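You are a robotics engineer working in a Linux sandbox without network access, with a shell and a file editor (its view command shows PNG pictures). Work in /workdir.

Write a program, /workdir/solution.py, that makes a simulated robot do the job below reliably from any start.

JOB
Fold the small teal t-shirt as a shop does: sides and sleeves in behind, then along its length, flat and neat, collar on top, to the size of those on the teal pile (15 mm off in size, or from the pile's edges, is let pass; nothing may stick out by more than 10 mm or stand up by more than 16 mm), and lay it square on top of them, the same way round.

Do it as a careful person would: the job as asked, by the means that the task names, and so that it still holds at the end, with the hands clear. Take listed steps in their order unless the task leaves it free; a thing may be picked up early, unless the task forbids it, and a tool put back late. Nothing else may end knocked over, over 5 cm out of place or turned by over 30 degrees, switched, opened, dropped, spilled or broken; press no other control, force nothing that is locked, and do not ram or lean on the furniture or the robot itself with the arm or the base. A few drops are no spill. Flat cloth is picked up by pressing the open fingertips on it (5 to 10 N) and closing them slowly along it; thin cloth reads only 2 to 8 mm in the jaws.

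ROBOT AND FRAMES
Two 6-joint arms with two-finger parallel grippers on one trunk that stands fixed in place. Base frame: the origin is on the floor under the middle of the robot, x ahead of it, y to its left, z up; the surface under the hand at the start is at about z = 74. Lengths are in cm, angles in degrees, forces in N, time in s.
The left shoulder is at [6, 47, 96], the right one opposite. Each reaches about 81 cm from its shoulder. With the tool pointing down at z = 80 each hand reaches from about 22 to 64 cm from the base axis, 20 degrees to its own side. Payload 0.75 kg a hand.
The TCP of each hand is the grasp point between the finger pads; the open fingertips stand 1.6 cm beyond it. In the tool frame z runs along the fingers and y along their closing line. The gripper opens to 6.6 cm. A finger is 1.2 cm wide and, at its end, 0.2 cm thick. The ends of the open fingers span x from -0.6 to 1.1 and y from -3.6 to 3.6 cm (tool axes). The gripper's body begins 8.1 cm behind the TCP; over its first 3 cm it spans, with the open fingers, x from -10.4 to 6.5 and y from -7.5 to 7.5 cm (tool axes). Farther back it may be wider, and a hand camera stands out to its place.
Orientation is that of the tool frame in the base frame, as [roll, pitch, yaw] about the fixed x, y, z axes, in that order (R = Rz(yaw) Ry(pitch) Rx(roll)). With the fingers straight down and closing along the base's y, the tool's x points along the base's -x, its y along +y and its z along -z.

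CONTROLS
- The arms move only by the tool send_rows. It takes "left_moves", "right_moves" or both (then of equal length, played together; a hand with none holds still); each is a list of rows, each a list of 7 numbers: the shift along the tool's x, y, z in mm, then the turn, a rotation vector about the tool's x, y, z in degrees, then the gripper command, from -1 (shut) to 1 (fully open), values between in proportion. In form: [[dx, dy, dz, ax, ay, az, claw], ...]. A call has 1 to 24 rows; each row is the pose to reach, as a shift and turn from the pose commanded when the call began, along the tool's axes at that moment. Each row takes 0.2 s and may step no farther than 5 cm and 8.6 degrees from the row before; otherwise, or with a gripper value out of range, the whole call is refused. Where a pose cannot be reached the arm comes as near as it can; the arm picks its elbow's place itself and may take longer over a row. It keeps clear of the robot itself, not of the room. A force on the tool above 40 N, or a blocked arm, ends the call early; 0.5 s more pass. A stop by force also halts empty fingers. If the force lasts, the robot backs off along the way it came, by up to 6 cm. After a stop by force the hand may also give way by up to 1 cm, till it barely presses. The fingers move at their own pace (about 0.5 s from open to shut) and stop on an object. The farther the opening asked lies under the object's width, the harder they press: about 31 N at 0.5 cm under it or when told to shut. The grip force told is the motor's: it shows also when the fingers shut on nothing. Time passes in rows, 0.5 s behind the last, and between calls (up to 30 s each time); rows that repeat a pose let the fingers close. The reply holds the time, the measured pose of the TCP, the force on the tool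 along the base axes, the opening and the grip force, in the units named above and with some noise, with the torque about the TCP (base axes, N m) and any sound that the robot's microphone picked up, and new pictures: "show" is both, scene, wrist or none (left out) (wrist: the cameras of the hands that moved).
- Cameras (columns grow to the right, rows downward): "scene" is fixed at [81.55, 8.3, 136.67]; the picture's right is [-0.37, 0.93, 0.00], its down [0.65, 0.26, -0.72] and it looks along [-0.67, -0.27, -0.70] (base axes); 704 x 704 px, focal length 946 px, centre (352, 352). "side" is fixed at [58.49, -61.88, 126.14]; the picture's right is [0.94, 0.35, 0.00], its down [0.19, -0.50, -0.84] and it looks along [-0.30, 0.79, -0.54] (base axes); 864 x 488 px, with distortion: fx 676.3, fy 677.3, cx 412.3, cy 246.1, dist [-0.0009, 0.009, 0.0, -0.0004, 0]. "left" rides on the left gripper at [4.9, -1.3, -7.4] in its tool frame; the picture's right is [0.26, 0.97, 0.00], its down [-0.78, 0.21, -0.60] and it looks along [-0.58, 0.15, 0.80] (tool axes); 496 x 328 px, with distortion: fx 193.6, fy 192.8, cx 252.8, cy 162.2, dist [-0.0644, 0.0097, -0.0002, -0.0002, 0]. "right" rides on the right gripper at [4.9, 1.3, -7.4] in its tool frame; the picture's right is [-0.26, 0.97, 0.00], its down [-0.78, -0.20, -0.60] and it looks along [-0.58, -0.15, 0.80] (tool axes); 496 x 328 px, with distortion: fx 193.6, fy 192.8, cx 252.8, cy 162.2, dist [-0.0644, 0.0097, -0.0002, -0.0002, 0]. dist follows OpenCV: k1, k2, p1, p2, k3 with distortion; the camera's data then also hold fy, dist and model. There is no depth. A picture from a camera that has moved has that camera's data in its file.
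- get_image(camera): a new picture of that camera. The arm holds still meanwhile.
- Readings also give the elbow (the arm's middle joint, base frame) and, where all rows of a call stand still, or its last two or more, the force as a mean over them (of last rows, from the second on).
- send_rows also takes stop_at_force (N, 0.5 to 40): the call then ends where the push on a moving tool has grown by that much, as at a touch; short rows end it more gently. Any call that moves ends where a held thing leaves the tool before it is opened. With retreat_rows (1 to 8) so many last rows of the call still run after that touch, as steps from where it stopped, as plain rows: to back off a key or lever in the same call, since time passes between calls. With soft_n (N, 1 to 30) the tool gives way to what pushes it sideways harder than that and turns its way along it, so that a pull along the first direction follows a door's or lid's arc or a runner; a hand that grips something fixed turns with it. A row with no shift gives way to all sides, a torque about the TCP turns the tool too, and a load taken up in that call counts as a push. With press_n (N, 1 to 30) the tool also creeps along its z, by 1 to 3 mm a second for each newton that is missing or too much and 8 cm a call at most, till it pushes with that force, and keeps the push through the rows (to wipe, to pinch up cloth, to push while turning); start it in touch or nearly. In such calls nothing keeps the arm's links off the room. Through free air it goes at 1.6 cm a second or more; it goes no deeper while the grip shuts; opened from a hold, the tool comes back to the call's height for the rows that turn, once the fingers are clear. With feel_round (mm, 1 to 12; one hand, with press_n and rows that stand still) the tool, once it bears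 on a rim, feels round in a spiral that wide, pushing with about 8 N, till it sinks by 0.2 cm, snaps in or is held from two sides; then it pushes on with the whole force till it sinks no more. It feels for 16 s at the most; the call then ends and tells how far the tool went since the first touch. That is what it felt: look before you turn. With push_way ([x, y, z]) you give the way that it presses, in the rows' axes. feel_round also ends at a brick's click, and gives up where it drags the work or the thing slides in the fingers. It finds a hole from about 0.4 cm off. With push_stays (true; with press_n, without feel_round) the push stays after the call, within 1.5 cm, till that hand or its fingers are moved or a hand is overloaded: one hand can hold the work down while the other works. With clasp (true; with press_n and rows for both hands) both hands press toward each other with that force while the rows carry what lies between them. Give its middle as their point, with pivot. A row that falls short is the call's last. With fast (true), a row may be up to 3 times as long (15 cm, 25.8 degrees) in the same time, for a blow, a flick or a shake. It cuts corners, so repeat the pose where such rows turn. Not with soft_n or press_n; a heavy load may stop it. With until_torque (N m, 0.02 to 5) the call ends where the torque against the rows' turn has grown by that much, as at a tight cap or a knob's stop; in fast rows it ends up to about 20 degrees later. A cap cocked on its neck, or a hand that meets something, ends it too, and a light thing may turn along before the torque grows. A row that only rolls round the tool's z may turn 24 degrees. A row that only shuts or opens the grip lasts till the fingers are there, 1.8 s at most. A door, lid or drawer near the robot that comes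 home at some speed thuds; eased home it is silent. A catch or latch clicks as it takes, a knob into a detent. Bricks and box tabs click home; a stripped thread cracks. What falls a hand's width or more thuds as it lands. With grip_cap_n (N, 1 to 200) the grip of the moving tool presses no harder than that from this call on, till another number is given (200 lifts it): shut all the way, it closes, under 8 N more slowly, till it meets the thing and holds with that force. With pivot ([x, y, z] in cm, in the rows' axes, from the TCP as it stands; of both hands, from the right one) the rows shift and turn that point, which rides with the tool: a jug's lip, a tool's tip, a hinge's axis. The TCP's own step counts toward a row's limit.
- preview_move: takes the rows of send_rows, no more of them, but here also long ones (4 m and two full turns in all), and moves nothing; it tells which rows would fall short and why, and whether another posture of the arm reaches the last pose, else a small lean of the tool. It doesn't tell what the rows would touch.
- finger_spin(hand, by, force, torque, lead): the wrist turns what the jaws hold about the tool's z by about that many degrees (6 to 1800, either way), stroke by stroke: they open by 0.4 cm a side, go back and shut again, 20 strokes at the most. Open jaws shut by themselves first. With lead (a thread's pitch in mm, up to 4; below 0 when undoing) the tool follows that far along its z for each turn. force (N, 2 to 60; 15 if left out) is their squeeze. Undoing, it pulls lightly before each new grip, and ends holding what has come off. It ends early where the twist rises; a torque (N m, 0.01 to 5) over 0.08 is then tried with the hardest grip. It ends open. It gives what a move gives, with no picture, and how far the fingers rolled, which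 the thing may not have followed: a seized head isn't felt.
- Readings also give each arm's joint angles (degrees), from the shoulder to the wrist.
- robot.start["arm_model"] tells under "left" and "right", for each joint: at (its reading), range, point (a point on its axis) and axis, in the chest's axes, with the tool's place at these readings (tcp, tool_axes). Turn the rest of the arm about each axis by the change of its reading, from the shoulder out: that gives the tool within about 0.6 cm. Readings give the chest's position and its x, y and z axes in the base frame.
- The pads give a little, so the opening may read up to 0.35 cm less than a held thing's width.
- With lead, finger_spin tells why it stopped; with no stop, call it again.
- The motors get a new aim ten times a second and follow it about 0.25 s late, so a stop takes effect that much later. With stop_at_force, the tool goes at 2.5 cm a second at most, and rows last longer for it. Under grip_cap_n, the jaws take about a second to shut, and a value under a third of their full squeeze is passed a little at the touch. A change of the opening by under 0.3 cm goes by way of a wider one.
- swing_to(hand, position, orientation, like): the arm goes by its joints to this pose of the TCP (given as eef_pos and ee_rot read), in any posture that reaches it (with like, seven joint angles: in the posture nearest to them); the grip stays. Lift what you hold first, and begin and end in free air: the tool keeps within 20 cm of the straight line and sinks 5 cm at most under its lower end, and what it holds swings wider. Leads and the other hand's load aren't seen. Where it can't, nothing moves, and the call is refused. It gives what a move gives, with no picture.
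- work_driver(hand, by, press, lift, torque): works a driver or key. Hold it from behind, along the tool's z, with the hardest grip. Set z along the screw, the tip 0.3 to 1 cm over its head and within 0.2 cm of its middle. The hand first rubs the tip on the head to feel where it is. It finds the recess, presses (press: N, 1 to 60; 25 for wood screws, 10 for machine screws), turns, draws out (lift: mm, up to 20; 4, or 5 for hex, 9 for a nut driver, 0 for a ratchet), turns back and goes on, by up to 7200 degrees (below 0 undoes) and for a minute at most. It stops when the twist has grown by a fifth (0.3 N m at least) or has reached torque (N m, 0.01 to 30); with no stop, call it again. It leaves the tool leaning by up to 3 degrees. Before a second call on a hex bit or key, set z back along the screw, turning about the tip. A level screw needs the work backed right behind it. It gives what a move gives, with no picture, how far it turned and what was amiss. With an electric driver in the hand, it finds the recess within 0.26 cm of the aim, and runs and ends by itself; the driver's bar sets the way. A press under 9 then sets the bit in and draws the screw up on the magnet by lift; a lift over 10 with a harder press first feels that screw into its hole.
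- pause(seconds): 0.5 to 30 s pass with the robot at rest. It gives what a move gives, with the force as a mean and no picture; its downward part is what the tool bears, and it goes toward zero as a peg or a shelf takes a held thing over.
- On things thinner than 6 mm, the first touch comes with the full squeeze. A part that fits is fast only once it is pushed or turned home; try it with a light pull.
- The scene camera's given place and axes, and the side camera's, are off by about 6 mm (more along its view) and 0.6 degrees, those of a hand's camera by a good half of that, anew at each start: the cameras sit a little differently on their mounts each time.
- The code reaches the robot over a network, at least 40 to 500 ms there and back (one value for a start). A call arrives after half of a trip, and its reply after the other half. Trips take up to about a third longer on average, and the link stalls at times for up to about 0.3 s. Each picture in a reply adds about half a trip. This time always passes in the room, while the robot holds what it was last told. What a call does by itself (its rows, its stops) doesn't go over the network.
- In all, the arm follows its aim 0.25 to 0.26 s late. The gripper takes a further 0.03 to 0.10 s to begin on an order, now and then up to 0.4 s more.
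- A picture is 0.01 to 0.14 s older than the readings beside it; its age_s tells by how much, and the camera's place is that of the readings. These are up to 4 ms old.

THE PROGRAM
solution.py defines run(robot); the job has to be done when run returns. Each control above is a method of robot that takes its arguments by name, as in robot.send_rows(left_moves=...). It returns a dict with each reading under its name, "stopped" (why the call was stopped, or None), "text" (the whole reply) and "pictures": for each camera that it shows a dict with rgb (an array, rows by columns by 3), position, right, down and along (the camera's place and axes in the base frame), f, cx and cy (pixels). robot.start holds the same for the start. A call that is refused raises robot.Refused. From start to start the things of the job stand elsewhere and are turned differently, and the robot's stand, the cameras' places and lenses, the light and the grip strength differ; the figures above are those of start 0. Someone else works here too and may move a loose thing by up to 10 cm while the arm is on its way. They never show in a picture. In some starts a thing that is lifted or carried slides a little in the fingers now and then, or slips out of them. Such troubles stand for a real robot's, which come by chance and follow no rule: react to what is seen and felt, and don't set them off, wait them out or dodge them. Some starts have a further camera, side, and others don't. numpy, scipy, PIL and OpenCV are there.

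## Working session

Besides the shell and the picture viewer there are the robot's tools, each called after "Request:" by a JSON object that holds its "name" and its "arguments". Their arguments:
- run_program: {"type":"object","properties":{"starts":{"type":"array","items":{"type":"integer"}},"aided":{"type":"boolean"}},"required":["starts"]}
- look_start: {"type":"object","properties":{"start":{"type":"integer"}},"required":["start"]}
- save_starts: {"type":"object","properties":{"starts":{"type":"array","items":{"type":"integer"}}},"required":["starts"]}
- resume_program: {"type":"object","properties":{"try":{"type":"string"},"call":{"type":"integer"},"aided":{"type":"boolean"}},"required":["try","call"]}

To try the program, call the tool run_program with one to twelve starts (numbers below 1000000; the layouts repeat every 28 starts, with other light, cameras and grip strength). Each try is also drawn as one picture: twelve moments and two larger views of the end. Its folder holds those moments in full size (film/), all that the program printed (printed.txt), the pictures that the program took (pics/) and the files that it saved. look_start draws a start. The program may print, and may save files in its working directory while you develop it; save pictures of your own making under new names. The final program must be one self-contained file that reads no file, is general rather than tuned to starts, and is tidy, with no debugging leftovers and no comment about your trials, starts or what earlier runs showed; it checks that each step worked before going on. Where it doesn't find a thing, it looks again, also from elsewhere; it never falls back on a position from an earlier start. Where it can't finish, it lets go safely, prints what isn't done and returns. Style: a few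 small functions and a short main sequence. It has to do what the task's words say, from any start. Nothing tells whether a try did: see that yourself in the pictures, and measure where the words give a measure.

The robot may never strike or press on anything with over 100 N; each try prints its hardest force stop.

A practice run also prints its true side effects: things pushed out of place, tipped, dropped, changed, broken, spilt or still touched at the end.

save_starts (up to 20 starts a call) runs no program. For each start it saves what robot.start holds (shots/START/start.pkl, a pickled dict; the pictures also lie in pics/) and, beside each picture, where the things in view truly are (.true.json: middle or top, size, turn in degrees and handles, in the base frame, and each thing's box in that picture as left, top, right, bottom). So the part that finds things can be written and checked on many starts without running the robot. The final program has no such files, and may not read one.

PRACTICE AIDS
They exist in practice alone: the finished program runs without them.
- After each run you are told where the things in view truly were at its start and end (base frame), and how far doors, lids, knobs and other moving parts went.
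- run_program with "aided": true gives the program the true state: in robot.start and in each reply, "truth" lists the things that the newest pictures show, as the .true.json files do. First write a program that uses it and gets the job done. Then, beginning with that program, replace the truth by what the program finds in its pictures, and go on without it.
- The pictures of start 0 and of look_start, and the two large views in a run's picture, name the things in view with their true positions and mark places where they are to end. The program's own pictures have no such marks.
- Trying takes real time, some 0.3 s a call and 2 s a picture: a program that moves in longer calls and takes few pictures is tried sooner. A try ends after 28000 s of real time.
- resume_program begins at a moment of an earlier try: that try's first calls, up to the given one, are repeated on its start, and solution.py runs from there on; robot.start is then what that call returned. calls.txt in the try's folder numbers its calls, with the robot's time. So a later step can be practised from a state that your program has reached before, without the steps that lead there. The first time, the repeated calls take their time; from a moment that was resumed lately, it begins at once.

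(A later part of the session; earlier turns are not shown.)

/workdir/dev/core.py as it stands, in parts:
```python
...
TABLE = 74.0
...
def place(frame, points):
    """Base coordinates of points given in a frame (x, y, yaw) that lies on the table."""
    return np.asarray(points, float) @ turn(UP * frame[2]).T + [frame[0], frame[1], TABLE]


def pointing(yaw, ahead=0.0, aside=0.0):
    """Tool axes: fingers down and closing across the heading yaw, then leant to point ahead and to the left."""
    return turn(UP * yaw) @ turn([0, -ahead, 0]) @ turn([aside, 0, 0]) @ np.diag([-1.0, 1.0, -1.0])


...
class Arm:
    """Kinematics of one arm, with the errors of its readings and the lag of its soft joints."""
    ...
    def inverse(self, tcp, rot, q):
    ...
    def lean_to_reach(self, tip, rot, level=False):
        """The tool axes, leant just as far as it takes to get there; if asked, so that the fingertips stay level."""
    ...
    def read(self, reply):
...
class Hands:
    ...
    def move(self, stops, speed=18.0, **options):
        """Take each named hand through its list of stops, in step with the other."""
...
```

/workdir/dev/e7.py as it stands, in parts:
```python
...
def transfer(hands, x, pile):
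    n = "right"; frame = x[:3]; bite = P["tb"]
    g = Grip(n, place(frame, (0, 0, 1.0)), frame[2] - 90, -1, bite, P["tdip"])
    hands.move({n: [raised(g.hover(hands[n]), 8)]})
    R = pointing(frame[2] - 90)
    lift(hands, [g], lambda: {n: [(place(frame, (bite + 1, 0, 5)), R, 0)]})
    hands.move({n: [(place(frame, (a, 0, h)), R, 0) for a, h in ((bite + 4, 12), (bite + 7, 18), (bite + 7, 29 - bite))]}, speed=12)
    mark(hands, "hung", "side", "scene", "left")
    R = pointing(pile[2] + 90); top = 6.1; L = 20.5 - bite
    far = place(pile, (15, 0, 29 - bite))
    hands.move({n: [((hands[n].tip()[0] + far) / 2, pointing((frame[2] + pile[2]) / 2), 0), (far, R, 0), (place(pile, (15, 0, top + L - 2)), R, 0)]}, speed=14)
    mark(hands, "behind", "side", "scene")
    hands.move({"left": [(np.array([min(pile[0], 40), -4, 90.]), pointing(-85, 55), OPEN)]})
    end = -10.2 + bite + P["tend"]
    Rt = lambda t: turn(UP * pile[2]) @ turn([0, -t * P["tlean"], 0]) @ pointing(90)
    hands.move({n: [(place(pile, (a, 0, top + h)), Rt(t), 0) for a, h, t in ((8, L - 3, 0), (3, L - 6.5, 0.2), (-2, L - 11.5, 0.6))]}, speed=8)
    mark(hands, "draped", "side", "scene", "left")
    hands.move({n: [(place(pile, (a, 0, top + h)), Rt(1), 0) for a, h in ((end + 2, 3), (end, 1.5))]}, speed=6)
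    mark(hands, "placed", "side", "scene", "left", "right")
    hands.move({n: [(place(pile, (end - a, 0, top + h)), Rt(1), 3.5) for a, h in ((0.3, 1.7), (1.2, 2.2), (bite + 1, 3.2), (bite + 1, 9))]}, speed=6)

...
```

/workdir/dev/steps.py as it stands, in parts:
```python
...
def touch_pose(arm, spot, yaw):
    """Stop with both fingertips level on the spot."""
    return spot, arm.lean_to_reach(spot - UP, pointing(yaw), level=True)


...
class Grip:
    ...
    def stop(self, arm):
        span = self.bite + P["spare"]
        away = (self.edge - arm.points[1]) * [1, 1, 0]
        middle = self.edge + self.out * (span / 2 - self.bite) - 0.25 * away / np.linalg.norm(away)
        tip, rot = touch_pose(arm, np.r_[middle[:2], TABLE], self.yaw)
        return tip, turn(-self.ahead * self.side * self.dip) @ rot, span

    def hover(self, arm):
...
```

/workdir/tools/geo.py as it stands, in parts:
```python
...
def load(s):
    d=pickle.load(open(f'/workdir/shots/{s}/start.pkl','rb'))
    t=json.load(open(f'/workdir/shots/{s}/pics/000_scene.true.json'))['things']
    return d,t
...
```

```bash
cd /workdir && cat tools/dry.py tools/gaps.py tools/show.py
```

```text
"""Kinematics-only dry run of solution.py: catches refused rows, joint limits and typos before a real try."""
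import sys,pickle,json,importlib.util,os,numpy as np,cv2
sys.path[:0]=['/workdir/tools']
from geo import load,Rot
from fit0 import truepose
os.makedirs('/workdir/tmp/dry',exist_ok=True); os.chdir('/workdir/tmp/dry')
for s in map(int,sys.argv[1:]):
    spec=importlib.util.spec_from_file_location('sol','/workdir/solution.py'); S=importlib.util.module_from_spec(spec); spec.loader.exec_module(S)
    class Robot:
        class Refused(Exception): pass
        def __init__(r):
            r.start,t=load(s); r.start['truth']=t; r.A={n:S.Arm(n,r.start) for n in S.SIDE}; r.t=0; r.f=truepose(t[0])*[1,1,180/np.pi]; r.V={n:S.View(r.A[n],r.start['pictures'][n]) for n in S.SIDE}
        def send_rows(r,**kw):
            for n,a in r.A.items():
                rows=kw.get(n+'_moves')
                if not rows: continue
                assert len(rows)<=24; p0,R0,_=a.forward(a.q); prev=np.zeros(7); p0=p0+(0 if 'press_n' in kw else a.sunk); a.sunk=-S.UP*kw.get('press_n',0)*(a.lever(a.q)/100)**2; r.t+=(0.2*len(rows)+.8)/len([k for k in kw if 'moves' in k])
                for x in np.array(rows):
                    assert np.linalg.norm(x[:3]-prev[:3])<50 and np.linalg.norm(S.turn_vector(S.turn(prev[3:6]).T@S.turn(x[3:6])))<8.6 and abs(x[6])<=1,(x,prev); prev=x
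                    a.q=a.inverse(p0+R0@x[:3]/10,R0@S.turn(x[3:6]),a.q)
                a.gap=max(0.3,3.3*(x[6]+1))
            out=dict(stopped=None,text='',clock=r.t,truth=r.start['truth'])
            for n,a in r.A.items():
                p,R,_=a.forward(a.q); out.update({n+'_eef_pos':p,n+'_ee_rot':Rot.from_matrix(R).as_euler('xyz',degrees=True),n+'_joint angles':np.insert(a.q,2,0),n+'_finger_gap':a.gap,n+'_wrist_force':[0,0,0]})
            return out
        def get_image(r,camera):
            if camera not in r.A: return dict(stopped=None,text='',pictures={})
            v=r.V[camera]; v.q=r.A[camera].q; pos,ax=v.camera(); im=np.zeros((328,496,3),np.uint8)+np.uint8([190,180,150])
            sh=S.mirrored(S.HALF_SHIRT); P=S.along_outline(S.place(r.f,sh),S.point_counts(sh)*3)[0]
            cv2.fillPoly(im,[(v.pixels(P).clip(-2000,2000)*16).astype(np.int32)],(50,120,130),cv2.LINE_AA,4)
            return dict(stopped=None,text='',pictures={camera:{**r.start['pictures'][camera],'rgb':im,'position':pos,'right':ax[:,0],'down':ax[:,1],'along':ax[:,2]}})
    R=Robot()
    S.fit_outline=lambda views,shape,guess,spread,*a,**k:(np.array(guess,float),1.0)
    if hasattr(S,'DRY'): S.DRY(R)
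    S.print=lambda *a:None; S.run(R); print(s,'sim time',round(R.t),S.NOTES[-2][:40],' | '.join([l.strip()[:90] for l in S.NOTES[-2].split('\n')[3:] if '^^' not in l and 'File' not in l]))
import sys,re,glob
for s in sys.argv[2].split(','):
    out=[]
    for l in open(f'/workdir/runs/{sys.argv[1]}_start{s}/notes.txt'):
        m=re.match(r'\[\d+ (\d+)s\] (.*?) t [\d.]+ l .*?gap ([\d.]+) .*gap ([\d.]+)',l)
        if m and m[2].split()[0] in('pinched','top','laid','lifted','laid3','hung','placed'):
            out.append('p'+m[2][8]+' '+m[3 if 'left' in m[2] else 4] if 'pinched' in m[2] else f'{m[2]} {m[3]}/{m[4]}'+(' |' if 'laid' in m[2] else ''))
        if '!!' in l: out.append('!'+('left' if 'left the' in l else 'force' if 'force on' in l else 'short' if 'short' in l else l[14:90]))
        if 'Traceback' in l: out.append('TRACEBACK')
    print(s,' '.join(out),l.strip())
"""show.py out cols width RUNPREFIX starts(comma) items...   item: ov:TAG (top-down mosaic) | TAG:cam[@x0,y0,x1,y1] | TAG:fix@x,y,z,r (best fixed camera, cropped round a point)"""
import sys,pickle,glob,json,os,numpy as np,cv2
sys.path[:0]=['/workdir/dev','/workdir/tools']
import core as C
from geo import proj,grid
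def loadrun(d):
    log=pickle.load(open(d+'/log.pkl','rb')); st=[l for l in log if l[0]=='state'][-1][3]; arms={}
    for n in st: arms[n]=C.Arm.__new__(C.Arm); arms[n].__dict__.update(st[n])
    V={}; tag='start'; S={}; gaps={n:6.6 for n in arms}; n=0; start={}
    for l in log:
        if l[0]=='mark':
            tag=l[1]
            while tag in start: tag+='+'
            start[tag]=n
        if l[0]=='call':
            n+=1
            if 'clock' in l[3]: gaps={h:l[3][h+'_finger_gap'] for h in arms}
        if l[0]=='state': S[tag]=(start[tag],l[2],l[3],l[4])
        if l[0]=='view': a=arms[l[1]]; a.q=l[3]; a.gap=gaps[l[1]]; V.setdefault(tag,[]).append(C.View(a,l[2]))
    calls=[l for l in log if l[0]=='call']; F={}
    for cam in ('side','scene'):
        files=sorted(glob.glob(f'{d}/pics/*_{cam}.png'))[1:]; idx=[i+1 for i,l in enumerate(calls) if l[1]=='get_image' and l[2]['camera']==cam]
        for f,i in zip(files,idx):
            for t,s in S.items():
                if s[0]<i<=s[1]: F.setdefault(t,{})[cam]=f
    return V,S,F,log
def mosaic(views,x=(20,72),y=(-27,27),k=8,z=74.5):
    X,Y=np.meshgrid(np.arange(x[1],x[0],-1/k),np.arange(y[1],y[0],-1/k),indexing='ij'); P=np.stack([X,Y,X*0+z],-1); acc=0; W=1e-9
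    for v in views:
        uv=v.pixels(P).astype(np.float32); ok=cv2.distanceTransform(np.pad(~np.isnan(v.red),1).astype(np.uint8),cv2.DIST_L2,3)[1:-1,1:-1].clip(0,15)
        pos,_=v.camera(); w=cv2.remap(ok,uv[...,0],uv[...,1],cv2.INTER_LINEAR)*((pos[2]-z)/np.linalg.norm(P-pos,axis=-1))**30
        acc=acc+w[...,None]*cv2.remap(v.picture['rgb'],uv[...,0],uv[...,1],cv2.INTER_CUBIC); W=W+w
    return grid((acc/W[...,None]).astype(np.uint8),x,y,k)
if __name__=='__main__':
    out,cols,w,pre,starts=sys.argv[1],int(sys.argv[2]),int(sys.argv[3]),sys.argv[4],sys.argv[5]; ims=[]
    for s in starts.split(','):
        V,S,F,log=loadrun(f'/workdir/runs/{pre}_start{s}' if '_' not in s else '/workdir/runs/'+s.replace('_','_start'))
        for it in sys.argv[6:]:
            it,_,arg=it.partition('@'); arg=list(map(float,arg.split(','))) if arg else None; a,b=it.split(':')
            try:
                if a=='ov':
                    arg=arg or [20,72,-27,27,74.3]; k=w/(arg[3]-arg[2]); im=np.ascontiguousarray(mosaic(V[b],arg[0:2],arg[2:4],k,arg[4]))
                    st=S.get('fit'+b[2:],[0,0,0,{}])[3]; o=st.get('outline', C.place(st['fit'],C.mirrored(C.HALF_SHIRT)) if len(st.get('fit',''))==3 else None)
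                    if o is not None and 'NOFIT' not in os.environ:
                        for p in C.along_outline(o,C.point_counts(o)//2+1)[0]: cv2.circle(im,(int((arg[3]-p[1])*k),int((arg[1]-p[0])*k)),1,(255,0,255),-1)
                elif b in('left','right'):
                    im=[v for v in V[a] if v.arm.name==b][0].picture['rgb']
                    if arg: c=list(map(int,arg)); im=im[c[1]:c[3],c[0]:c[2]]
                else:
                    best=None
                    for cam,f in F[a].items():
                        if b not in('fix',cam): continue
                        c=json.load(open(f[:-3]+'json')); im=cv2.imread(f)[...,::-1]; sc=0
                        if arg:
                            u=proj(c,np.array(arg[:3])); r=arg[3]*c['f']/np.linalg.norm(np.array(arg[:3])-c['position']); M=np.array([[w/2/r,0,w/2-u[0]*w/2/r],[0,w/2/r,w*.375-u[1]*w/2/r]])
                            im=cv2.warpAffine(np.ascontiguousarray(im),M,(w,int(w*.75)),flags=cv2.INTER_CUBIC); g=im.astype(float); sc=((g[...,1:].mean(-1)-g[...,0])/(g.sum(-1)+25)>0.09).mean()
                        if best is None or sc>best[0]: best=sc,im
                    im=best[1]
            except (KeyError,IndexError,TypeError): im=np.zeros((w//2,w,3),np.uint8)
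            im=cv2.resize(np.ascontiguousarray(im),(w,int(im.shape[0]*w/im.shape[1])),interpolation=cv2.INTER_AREA if w<im.shape[1] else cv2.INTER_CUBIC)
            im=(im*min(1.8,235/max(1,np.percentile(im[...,1],97)))).clip(0,255).astype(np.uint8)
            cv2.putText(im,f'{s} {it}',(22,24),0,0.45,(255,40,40),1); ims.append(im)
    rows=[]
    for i in range(0,len(ims),cols):
        r=ims[i:i+cols]; h=max(x.shape[0] for x in r)
        rows.append(np.hstack([np.pad(x,((0,h-x.shape[0]),(0,0),(0,0))) for x in r]+[np.zeros((h,w,3),np.uint8)]*(cols-len(r))))
    cv2.imwrite(out,np.vstack(rows)[...,::-1])
```

```bash
cd /workdir && python - <<'E'
import re
s=open('dev/e7.py').read()
s=s.replace("""    hands.move({n: [(place(frame, (a, 0, h)), R, 0) for a, h in ((bite + 4, 12), (bite + 7, 18), (bite + 7, 29 - bite))]}, speed=12)""","""    hands.move({n: [(place(frame, (a, b, h)), pointing(frame[2] - 90 + t), 0) for a, b, h, t in ((bite + 2, 0, 12, 0), (bite + 3, -1, 18, 5), (bite + 3, -4, 29 - bite, 15))]}, speed=12)""")
open('dev/e7.py','w').write(s)
E
cat dev/core.py dev/steps.py dev/harness.py dev/side.py dev/e7.py > solution.py && time python tools/dry.py 3 12 0
```

```text
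3 sim time 222 [158 7s] Traceback (most recent call las transfer(hands, x, pile) | hands.move({n: [(place(frame, (a, b, h)), pointing(frame[2] - 90 + t), 0) for a, b, h, t i | aims = {name: np.array([self[name].aim] + self[name].aims_for(paths[name])) for name in st | before, q = q, self.joints_for(tip, rot, q) | raise Trouble(f"the {self.name} arm has no posture for {tip.round()}") | sol.Trouble: the right arm has no posture for [48.  1. 82.] | 
12 sim time 220 [157 6s] Traceback (most recent call las transfer(hands, x, pile) | lift(hands, [g], lambda: {n: [(place(frame, (bite + 1, 0, 5)), R, 0)]}) | hands.move(paths(), speed=10) | aims = {name: np.array([self[name].aim] + self[name].aims_for(paths[name])) for name in st | before, q = q, self.joints_for(tip, rot, q) | raise Trouble(f"the {self.name} arm has no posture for {tip.round()}") | sol.Trouble: the right arm has no posture for [47.  0. 76.] | 
0 sim time 261 [189 5s]       truth [[29.9, -27.8, 74.2 
real	0m19.179s
user	0m23.055s
sys	0m0.547s
```

```bash
cd /workdir && cat > /tmp/j.py <<'E'
import sys; sys.path[:0]=['/workdir/dev','/workdir/tools']
import core as C, numpy as np
from geo import load
np.set_printoptions(precision=1,suppress=True,linewidth=160)
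st,t=load(12); a=C.Arm('right',st); print(a.limits.T, a.points[1])
for x in (36,40,44,47,50):
  for z in (74,86,99):
    q=a.zero.copy()
    tip=np.array([x,0,z],float)
    for yaw in (0,-30,-60,-90):
        R=a.lean_to_reach(tip,C.pointing(yaw)); q=a.inverse(tip-R@C.TIP,R,q)
    print(x,z,q,np.degrees(np.arccos(-R[2,2])))
E
python /tmp/j.py
```

```text
[[-175. -104.    2. -175. -105. -175.]
 [ 175.   70.  178.  175.  126.  175.]] [  6. -47.  96.]
36 74 [ 57.3  55.9  58.3   0.   65.8 147.2] 0.0
36 86 [ 57.3  46.7  52.3   0.   81.  147.3] 0.0
36 99 [ 57.3  41.2  37.6   0.   96.1 147.3] 4.999999999999992
40 74 [ 54.   62.   46.1   0.   71.9 143.9] 0.0
40 86 [ 54.   54.3  37.9   0.   87.8 143.9] 0.0
40 99 [ 54.   41.4  37.8   0.1  90.  143.9] 10.750000000000016
44 74 [ 50.9  66.   38.1   0.   72.4 140.8] 3.5000000000000506
44 86 [ 50.9  54.7  37.4   0.   81.7 140.8] 6.249999999999981
44 99 [ 50.9  42.   37.8   0.1  83.4 140.8] 16.74999999999998
47 74 [ 48.7  66.4  37.5   0.1  67.5 138.7] 8.500000000000002
47 86 [ 48.7  54.7  38.    0.1  75.8 138.7] 11.500000000000039
47 99 [ 48.7  42.6  37.9   0.1  78.  138.7] 21.499999999999993
50 74 [ 46.7  66.8  37.5   0.1  61.6 136.6] 13.999999999999973
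50 86 [ 46.7  55.2  37.9   0.1  70.1 136.6] 16.74999999999998
50 99 [ 46.7  43.4  38.    0.1  72.1 136.6] 26.499999999999993
```

```bash
cd /workdir && sed -i 's/has no posture for {tip.round()}")/has no posture for {tip.round()} {q.round()} {self.error[:6].round(1)}")/' solution.py && sed -i 's/l.strip()\[:90\]/l.strip()[:150]/' tools/dry.py && python tools/dry.py 12 | tr '|' '\n' | tail -3; cat tmp/dry/notes.txt | cut -c1-200 | tail -32
```

```text
 raise Trouble(f"the {self.name} arm has no posture for {tip.round()} {q.round()} {self.error[:6].round(1)}") 
 sol.Trouble: the right arm has no posture for [47.  0. 76.] [ 49.  91. -15.  -0.  95. 139.] [ 0.  0.  0. -0. -0.  0.] 
 
[139 5s] fit packet t 186.0 l [53.16, 10.93, 94.2] err [0.16, -0.07, -0.8] gap 6.6 Fz 0 r [53.16, -10.93, 94.22] err [0.16, 0.07, -0.78] gap 6.6 Fz 0
[139 5s]       truth [[24.9, -17.8, 74.2], [23.9, 12.4, 74.3], [54.2, 21.4, 74.3], [55.8, -24.6, 74.3]] [62.9, -1.4, 74.2] 74.8
[141 5s] ov pile t 192.8 l [29.88, 22.06, 91.44] err [-0.12, 0.06, -0.56] gap 6.6 Fz 0 r [53.16, -10.93, 94.22] err [0.16, 0.07, -0.78] gap 6.6 Fz 0
[151 6s] hover right t 211.2 l [29.88, 22.06, 91.44] err [-0.12, 0.06, -0.56] gap 6.6 Fz 0 r [43.26, 0.24, 81.41] err [0.01, -0.16, -0.59] gap 6.6 Fz 0
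[155 6s] pressed right t 215.2 l [29.88, 22.06, 91.44] err [-0.12, 0.06, -0.56] gap 6.6 Fz 0 r [43.09, 0.26, 74.31] err [-0.16, -0.14, -0.59] gap 6.3 Fz 0
[155 6s]       truth [[24.9, -17.8, 74.2], [23.9, 12.4, 74.3], [54.2, 21.4, 74.3], [55.8, -24.6, 74.3]] [62.9, -1.4, 74.2] 74.8
[157 6s] pinched right t 220.2 l [29.88, 22.06, 91.44] err [-0.12, 0.06, -0.56] gap 6.6 Fz 0 r [47.17, 0.25, 74.57] err [3.92, -0.15, -0.33] gap 0.3 Fz 0
[157 6s]       truth [[24.9, -17.8, 74.2], [23.9, 12.4, 74.3], [54.2, 21.4, 74.3], [55.8, -24.6, 74.3]] [62.9, -1.4, 74.2] 74.8
[157 6s] Traceback (most recent call last):
  File "/workdir/solution.py", line 577, in run
    try: experiment(Spy(robot))
         ~~~~~~~~~~^^^^^^^^^^^^
  File "/workdir/solution.py", line 689, in experiment
    transfer(hands, x, pile)
    ~~~~~~~~^^^^^^^^^^^^^^^^
  File "/workdir/solution.py", line 651, in transfer
    lift(hands, [g], lambda: {n: [(place(frame, (bite + 1, 0, 5)), R, 0)]})
    ~~~~^^^^^^^^^^^^^^^^^^^^^^^^^^^^^^^^^^^^^^^^^^^^^^^^^^^^^^^^^^^^^^^^^^^
  File "/workdir/solution.py", line 527, in lift
    hands.move(paths(), speed=10)
    ~~~~~~~~~~^^^^^^^^^^^^^^^^^^^
  File "/workdir/solution.py", line 200, in move
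    aims = {name: np.array([self[name].aim] + self[name].aims_for(paths[name])) for name in stops}
                                              ~~~~~~~~~~~~~~~~~~~^^^^^^^^^^^^^
  File "/workdir/solution.py", line 139, in aims_for
    before, q = q, self.joints_for(tip, rot, q)
                   ~~~~~~~~~~~~~~~^^^^^^^^^^^^^
  File "/workdir/solution.py", line 123, in joints_for
    raise Trouble(f"the {self.name} arm has no posture for {tip.round()} {q.round()} {self.error[:6].round(1)}")
sol.Trouble: the right arm has no posture for [47.  0. 76.] [ 49.  91. -15.  -0.  95. 139.] [ 0.  0.  0. -0. -0.  0.]

[157 6s] end
```

```bash
cd /workdir && python - <<'E'
s=open('dev/steps.py').read()
s=s.replace("""        tip, rot = touch_pose(arm, np.r_[middle[:2], TABLE], self.yaw)
        return""","""        tip, rot = touch_pose(arm, np.r_[middle[:2], TABLE], self.yaw)
        rot = arm.lean_to_reach(tip - self.out * span / 2, rot, level=True)
        return""")
open('dev/steps.py','w').write(s)
E
cat dev/core.py dev/steps.py dev/harness.py dev/side.py dev/e7.py > solution.py && time python tools/dry.py 3 12 | cut -c1-100
```

```text
3 sim time 258 [189 7s]       truth [[24.9, -17.8, 74.2 
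12 sim time 239 [171 6s] Traceback (most recent call las transfer(hands, x, pile) | hands.move({n: [
real	0m12.870s
user	0m15.609s
sys	0m0.360s
```

Request:
{"name": "run_program", "arguments": {"starts": [1,3,8,10,12,26,2,7,5,20,0,9], "aided": true}}

```text
start 1: the program ran to its end; ended at 315 s after 203 calls; force stops 0; side effects: none; picture: runs/010_start1/film.png
truly, at the start (base frame, cm): small teal t-shirt middle [42.5, -3.0, 74.2], its own corners (two of the hem, then the upper outer ends) [[22.7, -18.9, 74.2], [21.3, 11.2, 74.3], [51.6, 20.5, 74.3], [53.6, -25.5, 74.3]], the middle of its top edge [60.5, -2.2, 74.2], 100% lying open; folded teal t-shirt middle [34.5, -43.9, 79.1], turned -87.0 degrees; folded teal t-shirt middle [33.9, -43.7, 77.0], turned -86.0 degrees; folded teal t-shirt middle [34.6, -44.4, 75.0], turned -89.0 degrees
truly, at the end (base frame, cm): small teal t-shirt middle [33.1, -43.3, 81.4], its own corners (two of the hem, then the upper outer ends) [[37.2, -36.0, 81.4], [42.5, -45.1, 80.6], [33.5, -37.0, 81.8], [37.5, -47.9, 81.7]], the middle of its top edge [44.7, -43.3, 80.1], 28% lying open; folded teal t-shirt middle [34.5, -43.9, 79.1], turned -87.0 degrees; folded teal t-shirt middle [33.9, -43.7, 77.0], turned -86.0 degrees; folded teal t-shirt middle [34.6, -44.4, 75.0], turned -89.0 degrees

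start 3: the program ran to its end; ended at 264 s after 169 calls; force stops 0; side effects: gift tee is still touched; picture: runs/010_start3/film.png
truly, at the start (base frame, cm): small teal t-shirt middle [44.9, -2.0, 74.2], its own corners (two of the hem, then the upper outer ends) [[24.9, -17.8, 74.2], [23.9, 12.4, 74.3], [54.2, 21.4, 74.3], [55.8, -24.6, 74.3]], the middle of its top edge [62.9, -1.4, 74.2], 100% lying open; folded teal t-shirt middle [35.8, -37.5, 79.1], turned -80.0 degrees; folded teal t-shirt middle [35.2, -37.3, 77.0], turned -79.0 degrees; folded teal t-shirt middle [35.9, -37.7, 75.0], turned -81.0 degrees
truly, at the end (base frame, cm): small teal t-shirt middle [45.4, -0.5, 74.9], its own corners (two of the hem, then the upper outer ends) [[28.8, -3.1, 78.5], [27.4, 1.9, 75.1], [53.8, -8.2, 76.7], [52.7, 3.8, 75.5]], the middle of its top edge [63.5, 0.7, 74.2], 45% lying open; folded teal t-shirt middle [35.2, -37.3, 77.0], turned -79.0 degrees; folded teal t-shirt middle [35.8, -37.5, 79.1], turned -80.0 degrees; folded teal t-shirt middle [35.9, -37.7, 75.0], turned -81.0 degrees
ngth
    lift(hands, grips, lambda: way(frame, v, [(u + 0.5, 4, 0)]))
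    ~~~~^^^^^^^^^^^^^^^^^^^^^^^^^^^^^^^^^^^^^^^^^^^^^^^^^^^^^^^^
  File "solution.py", line 532, in lift
    raise Trouble("the cloth keeps slipping from the fingers")
<run_path>.Trouble: the cloth keeps slipping from the fingers

start 8: the program ran to its end; ended at 271 s after 196 calls; force stops 0; side effects: none; picture: runs/010_start8/film.png
truly, at the start (base frame, cm): small teal t-shirt middle [43.6, -1.8, 74.2], its own corners (two of the hem, then the upper outer ends) [[25.3, -19.5, 74.2], [21.2, 10.3, 74.3], [50.5, 22.3, 74.3], [56.7, -23.3, 74.3]], the middle of its top edge [61.4, 0.6, 74.2], 100% lying open; folded teal t-shirt middle [35.0, -37.4, 79.1], turned -95.0 degrees; folded teal t-shirt middle [34.4, -37.4, 77.0], turned -94.0 degrees; folded teal t-shirt middle [34.9, -38.0, 75.0], turned -96.0 degrees
truly, at the end (base frame, cm): small teal t-shirt middle [37.5, -37.2, 81.5], its own corners (two of the hem, then the upper outer ends) [[43.9, -30.5, 79.5], [44.0, -45.5, 77.8], [46.1, -37.9, 78.2], [42.3, -40.2, 81.1]], the middle of its top edge [46.8, -37.5, 82.2], 29% lying open; folded teal t-shirt middle [35.0, -37.4, 79.1], turned -95.0 degrees; folded teal t-shirt middle [34.4, -37.4, 77.0], turned -94.0 degrees; folded teal t-shirt middle [34.9, -38.0, 75.0], turned -96.0 degrees

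start 10: the program ran to its end; ended at 288 s after 203 calls; force stops 0; side effects: none; picture: runs/010_start10/film.png
truly, at the start (base frame, cm): small teal t-shirt middle [44.9, -2.0, 74.2], its own corners (two of the hem, then the upper outer ends) [[24.9, -17.8, 74.2], [23.9, 12.4, 74.3], [54.2, 21.4, 74.3], [55.8, -24.6, 74.3]], the middle of its top edge [62.9, -1.4, 74.2], 100% lying open; folded teal t-shirt middle [40.2, -38.5, 79.1], turned -114.0 degrees; folded teal t-shirt middle [39.3, -38.4, 77.0], turned -113.0 degrees; folded teal t-shirt middle [39.6, -39.1, 75.0], turned -115.0 degrees
truly, at the end (base frame, cm): small teal t-shirt middle [39.7, -37.9, 81.6], its own corners (two of the hem, then the upper outer ends) [[49.1, -36.0, 80.8], [46.3, -43.1, 80.7], [45.6, -34.2, 82.0], [39.2, -44.1, 82.4]], the middle of its top edge [50.0, -39.7, 80.3], 25% lying open; folded teal t-shirt middle [40.2, -38.5, 79.1], turned -114.0 degrees; folded teal t-shirt middle [39.3, -38.4, 77.0], turned -113.0 degrees; folded teal t-shirt middle [39.6, -39.1, 75.0], turned -115.0 degrees

start 12: the program ran to its end; ended at 227 s after 155 calls; force stops 0; side effects: gift tee is still touched; picture: runs/010_start12/film.png
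truly, at the start (base frame, cm): small teal t-shirt middle [44.9, -2.0, 74.2], its own corners (two of the hem, then the upper outer ends) [[24.9, -17.8, 74.2], [23.9, 12.4, 74.3], [54.2, 21.4, 74.3], [55.8, -24.6, 74.3]], the middle of its top edge [62.9, -1.4, 74.2], 100% lying open; folded teal t-shirt middle [45.5, -37.9, 79.1], turned -71.0 degrees; folded teal t-shirt middle [44.9, -37.7, 77.0], turned -70.0 degrees; folded teal t-shirt middle [45.7, -38.0, 75.0], turned -72.0 degrees
truly, at the end (base frame, cm): small teal t-shirt middle [45.6, 1.6, 74.8], its own corners (two of the hem, then the upper outer ends) [[27.4, -3.9, 77.3], [26.4, 6.7, 75.7], [52.0, -6.9, 76.9], [54.3, 4.6, 75.7]], the middle of its top edge [63.7, 2.3, 74.2], 48% lying open; folded teal t-shirt middle [44.9, -37.7, 77.0], turned -70.0 degrees; folded teal t-shirt middle [45.5, -37.9, 79.1], turned -71.0 degrees; folded teal t-shirt middle [45.7, -38.0, 75.0], turned -72.0 degrees
ngth
    lift(hands, grips, lambda: way(frame, v, [(u + 0.5, 4, 0)]))
    ~~~~^^^^^^^^^^^^^^^^^^^^^^^^^^^^^^^^^^^^^^^^^^^^^^^^^^^^^^^^
  File "solution.py", line 532, in lift
    raise Trouble("the cloth keeps slipping from the fingers")
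<run_path>.Trouble: the cloth keeps slipping from the fingers

start 26: the program ran to its end; ended at 194 s after 142 calls; force stops 0; side effects: none; picture: runs/010_start26/film.png
truly, at the start (base frame, cm): small teal t-shirt middle [44.9, -2.0, 74.2], its own corners (two of the hem, then the upper outer ends) [[24.9, -17.8, 74.2], [23.9, 12.4, 74.3], [54.2, 21.4, 74.3], [55.8, -24.6, 74.3]], the middle of its top edge [62.9, -1.4, 74.2], 100% lying open; folded teal t-shirt middle [36.0, -37.2, 79.1], turned -73.0 degrees; folded teal t-shirt middle [35.4, -37.0, 77.0], turned -72.0 degrees; folded teal t-shirt middle [36.2, -37.3, 75.0], turned -75.0 degrees
truly, at the end (base frame, cm): small teal t-shirt middle [42.9, -1.9, 74.7], its own corners (two of the hem, then the upper outer ends) [[24.4, -6.9, 75.8], [23.0, 1.7, 75.7], [50.7, -7.7, 77.9], [49.0, -1.6, 74.5]], the middle of its top edge [60.9, 0.8, 74.2], 56% lying open; folded teal t-shirt middle [36.0, -37.2, 79.1], turned -73.0 degrees; folded teal t-shirt middle [35.4, -37.0, 77.0], turned -72.0 degrees; folded teal t-shirt middle [36.2, -37.3, 75.0], turned -75.0 degrees
^^^^^^^^^^^^^^^^^^^^^^^^^^^^^^^^^^^^^^^^^^^^^^^^
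  File "solution.py", line 526, in lift
    pinch(hands, grip)
    ~~~~~^^^^^^^^^^^^^
  File "solution.py", line 518, in pinch
    raise Trouble(f"the {name} hand gets no hold of the cloth")
<run_path>.Trouble: the left hand gets no hold of the cloth

start 2: the program ran to its end; ended at 276 s after 160 calls; force stops 0; side effects: none; picture: runs/010_start2/film.png
truly, at the start (base frame, cm): small teal t-shirt middle [44.9, -7.0, 74.2], its own corners (two of the hem, then the upper outer ends) [[24.9, -22.8, 74.2], [23.9, 7.4, 74.3], [54.2, 16.4, 74.3], [55.8, -29.6, 74.3]], the middle of its top edge [62.9, -6.4, 74.2], 100% lying open; folded teal t-shirt middle [33.1, -36.4, 79.1], turned -89.0 degrees; folded teal t-shirt middle [32.6, -36.3, 77.0], turned -88.0 degrees; folded teal t-shirt middle [33.2, -36.9, 75.0], turned -91.0 degrees
truly, at the end (base frame, cm): small teal t-shirt middle [45.6, -2.6, 74.8], its own corners (two of the hem, then the upper outer ends) [[28.6, -8.3, 75.1], [27.0, 1.3, 76.5], [53.1, -5.9, 76.4], [53.6, -0.6, 75.9]], the middle of its top edge [63.0, -1.4, 74.2], 52% lying open; folded teal t-shirt middle [33.1, -36.4, 79.1], turned -89.0 degrees; folded teal t-shirt middle [32.6, -36.3, 77.0], turned -88.0 degrees; folded teal t-shirt middle [33.2, -36.9, 75.0], turned -91.0 degrees
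^^^^^^^^^^^^^^^^^^^^^^^^^^^^^^^^^^^^^^^^^^^^^^^^
  File "solution.py", line 526, in lift
    pinch(hands, grip)
    ~~~~~^^^^^^^^^^^^^
  File "solution.py", line 518, in pinch
    raise Trouble(f"the {name} hand gets no hold of the cloth")
<run_path>.Trouble: the left hand gets no hold of the cloth

start 7: the program ran to its end; ended at 338 s after 230 calls; force stops 0; side effects: none; picture: runs/010_start7/film.png
truly, at the start (base frame, cm): small teal t-shirt middle [44.9, -7.0, 74.2], its own corners (two of the hem, then the upper outer ends) [[24.9, -22.8, 74.2], [23.9, 7.4, 74.3], [54.2, 16.4, 74.3], [55.8, -29.6, 74.3]], the middle of its top edge [62.9, -6.4, 74.2], 100% lying open; folded teal t-shirt middle [40.0, -40.5, 79.1], turned -106.0 degrees; folded teal t-shirt middle [39.2, -40.4, 77.0], turned -105.0 degrees; folded teal t-shirt middle [39.6, -41.1, 75.0], turned -108.0 degrees
truly, at the end (base frame, cm): small teal t-shirt middle [41.6, -41.0, 81.6], its own corners (two of the hem, then the upper outer ends) [[48.7, -34.3, 82.5], [47.2, -49.9, 77.5], [51.5, -51.4, 79.6], [43.7, -42.6, 81.5]], the middle of its top edge [50.7, -41.7, 80.6], 27% lying open; folded teal t-shirt middle [40.0, -40.5, 79.1], turned -106.0 degrees; folded teal t-shirt middle [39.2, -40.4, 77.0], turned -105.0 degrees; folded teal t-shirt middle [39.6, -41.1, 75.0], turned -108.0 degrees

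start 5: the program ran to its end; ended at 330 s after 196 calls; force stops 0; side effects: none; picture: runs/010_start5/film.png
truly, at the start (base frame, cm): small teal t-shirt middle [44.9, 3.0, 74.2], its own corners (two of the hem, then the upper outer ends) [[24.9, -12.8, 74.2], [23.9, 17.4, 74.3], [54.2, 26.4, 74.3], [55.8, -19.6, 74.3]], the middle of its top edge [62.9, 3.6, 74.2], 100% lying open; folded teal t-shirt middle [44.8, -35.6, 79.1], turned -100.0 degrees; folded teal t-shirt middle [44.1, -35.5, 77.0], turned -99.0 degrees; folded teal t-shirt middle [44.6, -36.1, 75.0], turned -101.0 degrees
truly, at the end (base frame, cm): small teal t-shirt middle [46.3, -35.8, 81.8], its own corners (two of the hem, then the upper outer ends) [[55.6, -29.7, 78.0], [54.1, -44.9, 77.7], [48.7, -33.1, 81.6], [46.6, -36.4, 80.9]], the middle of its top edge [55.0, -35.1, 80.1], 29% lying open; folded teal t-shirt middle [44.8, -35.6, 79.1], turned -100.0 degrees; folded teal t-shirt middle [44.1, -35.5, 77.0], turned -99.0 degrees; folded teal t-shirt middle [44.6, -36.1, 75.0], turned -101.0 degrees

start 20: the program ran to its end; ended at 72 s after 47 calls; force stops 0; side effects: none; picture: runs/010_start20/film.png
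truly, at the start (base frame, cm): small teal t-shirt middle [42.3, -2.2, 74.2], its own corners (two of the hem, then the upper outer ends) [[21.4, -16.7, 74.2], [22.2, 13.4, 74.3], [53.0, 20.5, 74.3], [51.8, -25.5, 74.3]], the middle of its top edge [60.3, -2.7, 74.2], 100% lying open; folded teal t-shirt middle [31.5, -41.1, 79.1], turned -97.0 degrees; folded teal t-shirt middle [30.9, -41.0, 77.0], turned -96.0 degrees; folded teal t-shirt middle [31.3, -41.6, 75.0], turned -99.0 degrees
truly, at the end (base frame, cm): small teal t-shirt middle [45.8, -1.0, 74.2], its own corners (two of the hem, then the upper outer ends) [[26.8, -17.7, 74.2], [24.3, 12.4, 74.2], [54.3, 22.6, 74.2], [57.1, -22.9, 74.1]], the middle of its top edge [63.8, 0.4, 74.2], 100% lying open; folded teal t-shirt middle [31.5, -41.1, 79.1], turned -97.0 degrees; folded teal t-shirt middle [30.9, -41.0, 77.0], turned -96.0 degrees; folded teal t-shirt middle [31.3, -41.6, 75.0], turned -99.0 degrees
reach(spot - UP, pointing(yaw), level=True)
                 ~~~~~~~~~~~~~~~~~^^^^^^^^^^^^^^^^^^^^^^^^^^^^^^^^^^^^^^
  File "solution.py", line 117, in lean_to_reach
    raise Trouble(f"the {self.name} hand cannot reach {tip.round()}")
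<run_path>.Trouble: the left hand cannot reach [ 29. -17.  73.]

start 0: the program ran to its end; ended at 325 s after 198 calls; force stops 0; side effects: none; picture: runs/010_start0/film.png
truly, at the start (base frame, cm): small teal t-shirt middle [49.9, -12.0, 74.2], its own corners (two of the hem, then the upper outer ends) [[29.9, -27.8, 74.2], [28.9, 2.4, 74.3], [59.2, 11.4, 74.3], [60.8, -34.6, 74.3]], the middle of its top edge [67.9, -11.4, 74.2], 100% lying open; folded teal t-shirt middle [43.7, -49.2, 79.1], turned -101.0 degrees; folded teal t-shirt middle [43.0, -49.2, 77.0], turned -100.0 degrees; folded teal t-shirt middle [43.5, -49.8, 75.0], turned -102.0 degrees
truly, at the end (base frame, cm): small teal t-shirt middle [44.7, -49.9, 81.5], its own corners (two of the hem, then the upper outer ends) [[52.6, -42.4, 79.3], [49.7, -59.5, 76.3], [45.2, -48.6, 81.0], [44.3, -48.2, 81.9]], the middle of its top edge [53.6, -51.2, 79.8], 32% lying open; folded teal t-shirt middle [43.7, -49.2, 79.1], turned -101.0 degrees; folded teal t-shirt middle [43.0, -49.2, 77.0], turned -100.0 degrees; folded teal t-shirt middle [43.5, -49.8, 75.0], turned -102.0 degrees

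start 9: the program ran to its end; ended at 221 s after 163 calls; force stops 0; side effects: gift tee is still touched; picture: runs/010_start9/film.png
truly, at the start (base frame, cm): small teal t-shirt middle [39.9, -12.0, 74.2], its own corners (two of the hem, then the upper outer ends) [[19.9, -27.8, 74.2], [18.9, 2.4, 74.3], [49.2, 11.4, 74.3], [50.8, -34.6, 74.3]], the middle of its top edge [57.9, -11.4, 74.2], 100% lying open; folded teal t-shirt middle [34.9, -47.1, 79.1], turned -112.0 degrees; folded teal t-shirt middle [34.0, -46.9, 77.0], turned -110.0 degrees; folded teal t-shirt middle [34.4, -47.7, 75.0], turned -113.0 degrees
truly, at the end (base frame, cm): small teal t-shirt middle [44.3, -1.3, 74.8], its own corners (two of the hem, then the upper outer ends) [[27.6, -8.0, 78.1], [24.2, 1.5, 75.6], [52.2, -9.3, 76.8], [52.6, 4.4, 75.6]], the middle of its top edge [62.2, 1.0, 74.2], 50% lying open; folded teal t-shirt middle [34.0, -46.9, 77.0], turned -110.0 degrees; folded teal t-shirt middle [34.9, -47.1, 79.1], turned -112.0 degrees; folded teal t-shirt middle [34.4, -47.7, 75.0], turned -113.0 degrees
ngth
    lift(hands, grips, lambda: way(frame, v, [(u + 0.5, 4, 0)]))
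    ~~~~^^^^^^^^^^^^^^^^^^^^^^^^^^^^^^^^^^^^^^^^^^^^^^^^^^^^^^^^
  File "solution.py", line 532, in lift
    raise Trouble("the cloth keeps slipping from the fingers")
<run_path>.Trouble: the cloth keeps slipping from the fingers
```

```bash
cd /workdir && python tools/gaps.py 010 1,3,8,10,12,26,2,7,5,20,0,9; grep -h "edge shift" runs/010_start{1,3,8,10}/notes.txt | awk '{printf "%s ", $5}'; NOFIT=1 python tools/show.py tmp/a.png 6 300 010 1,3,8,10,12,26,2,7,5,0,9 ov:"ov fold1"@20,70,-15,15,74.5
```

```text
1 pr 0.05 pr 0.24 pl 0.22 top 0.22/0.24 laid 0.22/0.24 | pl 0.0 pl 0.24 pr 0.22 top 0.22/0.22 laid 0.22/0.22 | pl 0.34 pr 0.46 laid3 0.34/0.19 | pr 0.62 hung 6.6/0.6 placed 6.6/0.48 [203 2162s] end
3 pr 0.0 pr 0.23 pl 0.0 pl 0.2 top 0.2/0.23 laid 0.2/0.2 | pl 0.33 pr 0.2 !left pl 0.0 pl 0.2 top 0.17/0.2 laid 0.17/0.2 | !short !short !short pl 2.67 pr 0.33 !short !short !short pl 2.81 !short !short !short pl 2.81 TRACEBACK [169 1858s] end
8 pr 0.38 pl 0.26 top 0.22/0.19 laid 0.26/0.19 | pl 0.22 pr 0.26 top 0.22/0.26 laid 0.22/0.26 | !short !short pl 0.0 pl 0.32 pr 0.16 laid3 0.29/0.16 | pr 0.45 hung 6.59/0.45 placed 6.59/0.45 [196 1811s] end
10 pr 0.0 pr 0.19 pl 0.21 top 0.21/0.19 laid 0.21/0.19 | pl 0.04 pl 0.27 pr 0.25 top 0.25/0.25 laid 0.25/0.25 | pl 0.38 pr 0.4 laid3 0.38/0.38 | pr 0.76 hung 6.57/0.71 placed 6.57/0.57 [203 2071s] end
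12 pr 0.37 pl 0.18 !left pr 0.22 top 0.18/0.22 laid 0.18/0.22 | pl 0.0 pl 0.22 pr 0.18 top 0.22/0.18 laid 0.22/0.18 | !short !short !short pl 2.11 pr 0.18 !short !short !short pl 2.18 !short !short !short pl 2.07 TRACEBACK [155 1648s] end
26 pr 0.13 pl 0.22 pr 0.13 top 0.22/0.13 laid 0.22/0.13 | pl 0.0 pl 0.22 pr 0.22 top 0.21/0.22 laid 0.22/0.21 | pl 0.0 pl 0.0 !short pl 0.0 TRACEBACK [142 1169s] end
2 pr 0.33 pl 0.18 pr 0.15 top 0.18/0.15 laid 0.18/0.12 | pl 0.39 pr 0.27 !left pl 0.36 !left pl 0.0 pl 0.21 top 0.18/0.24 laid 0.18/0.27 | pl 0.0 pl 0.0 pl 0.0 TRACEBACK [160 1681s] end
7 pr 0.38 pl 0.21 !left pr 0.36 !left pr 0.36 top 0.21/0.1 laid 0.21/0.1 | pl 0.11 pr 0.25 !left pl 0.0 pl 0.23 top 0.23/0.23 laid 0.21/0.23 | pl 0.0 pl 0.23 pr 0.32 laid3 0.23/0.32 | pr 0.78 hung 6.59/0.74 placed 6.59/0.63 [230 2524s] end
5 pr 0.18 pl 0.21 top 0.21/0.13 laid 0.21/0.13 | pl 0.05 pl 0.16 !short pr 0.21 top 0.16/0.21 laid 0.16/0.21 | pl 0.23 !short !short pr 0.18 laid3 0.23/0.18 | pr 0.55 hung 6.6/0.55 placed 6.6/0.49 [196 2187s] end
20 TRACEBACK [47 143s] end
0 pr 0.39 pl 0.25 !left pr 0.08 top 0.25/0.08 laid 0.25/0.08 | pl 0.17 pr 0.28 top 0.17/0.25 laid 0.14/0.25 | pl 0.48 pr 0.31 laid3 0.42/0.31 | pr 0.42 hung 6.61/0.39 placed 6.61/0.39 [198 2159s] end
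9 pr 0.4 pl 0.19 !left pr 0.16 top 0.18/0.16 laid 0.18/0.08 | pl 0.0 !left pl 0.21 pr 0.19 top 0.22/0.18 laid 0.22/0.18 | !short !short !short pl 2.8 pr 0.26 !short !short pl 0.0 !short !short !short pl 3.1 !short !short pl 2.08 TRACEBACK [163 1640s] end
-0.25 -1.0 -0.3 -0.2 2.9 0.05 -0.1 -0.3 -0.35 -0.1 2.75 -0.2 -1.5 -0.15 -0.1 0.25 3.2 -0.35 -0.8 0.05 -0.0 -0.1 -0.3 -0.15 -0.15 -0.25 -0.25 -0.2 -0.25 0.25 2.6 -0.4 -0.25 -1.55 -0.2 -0.35 -0.1 -0.2 
```

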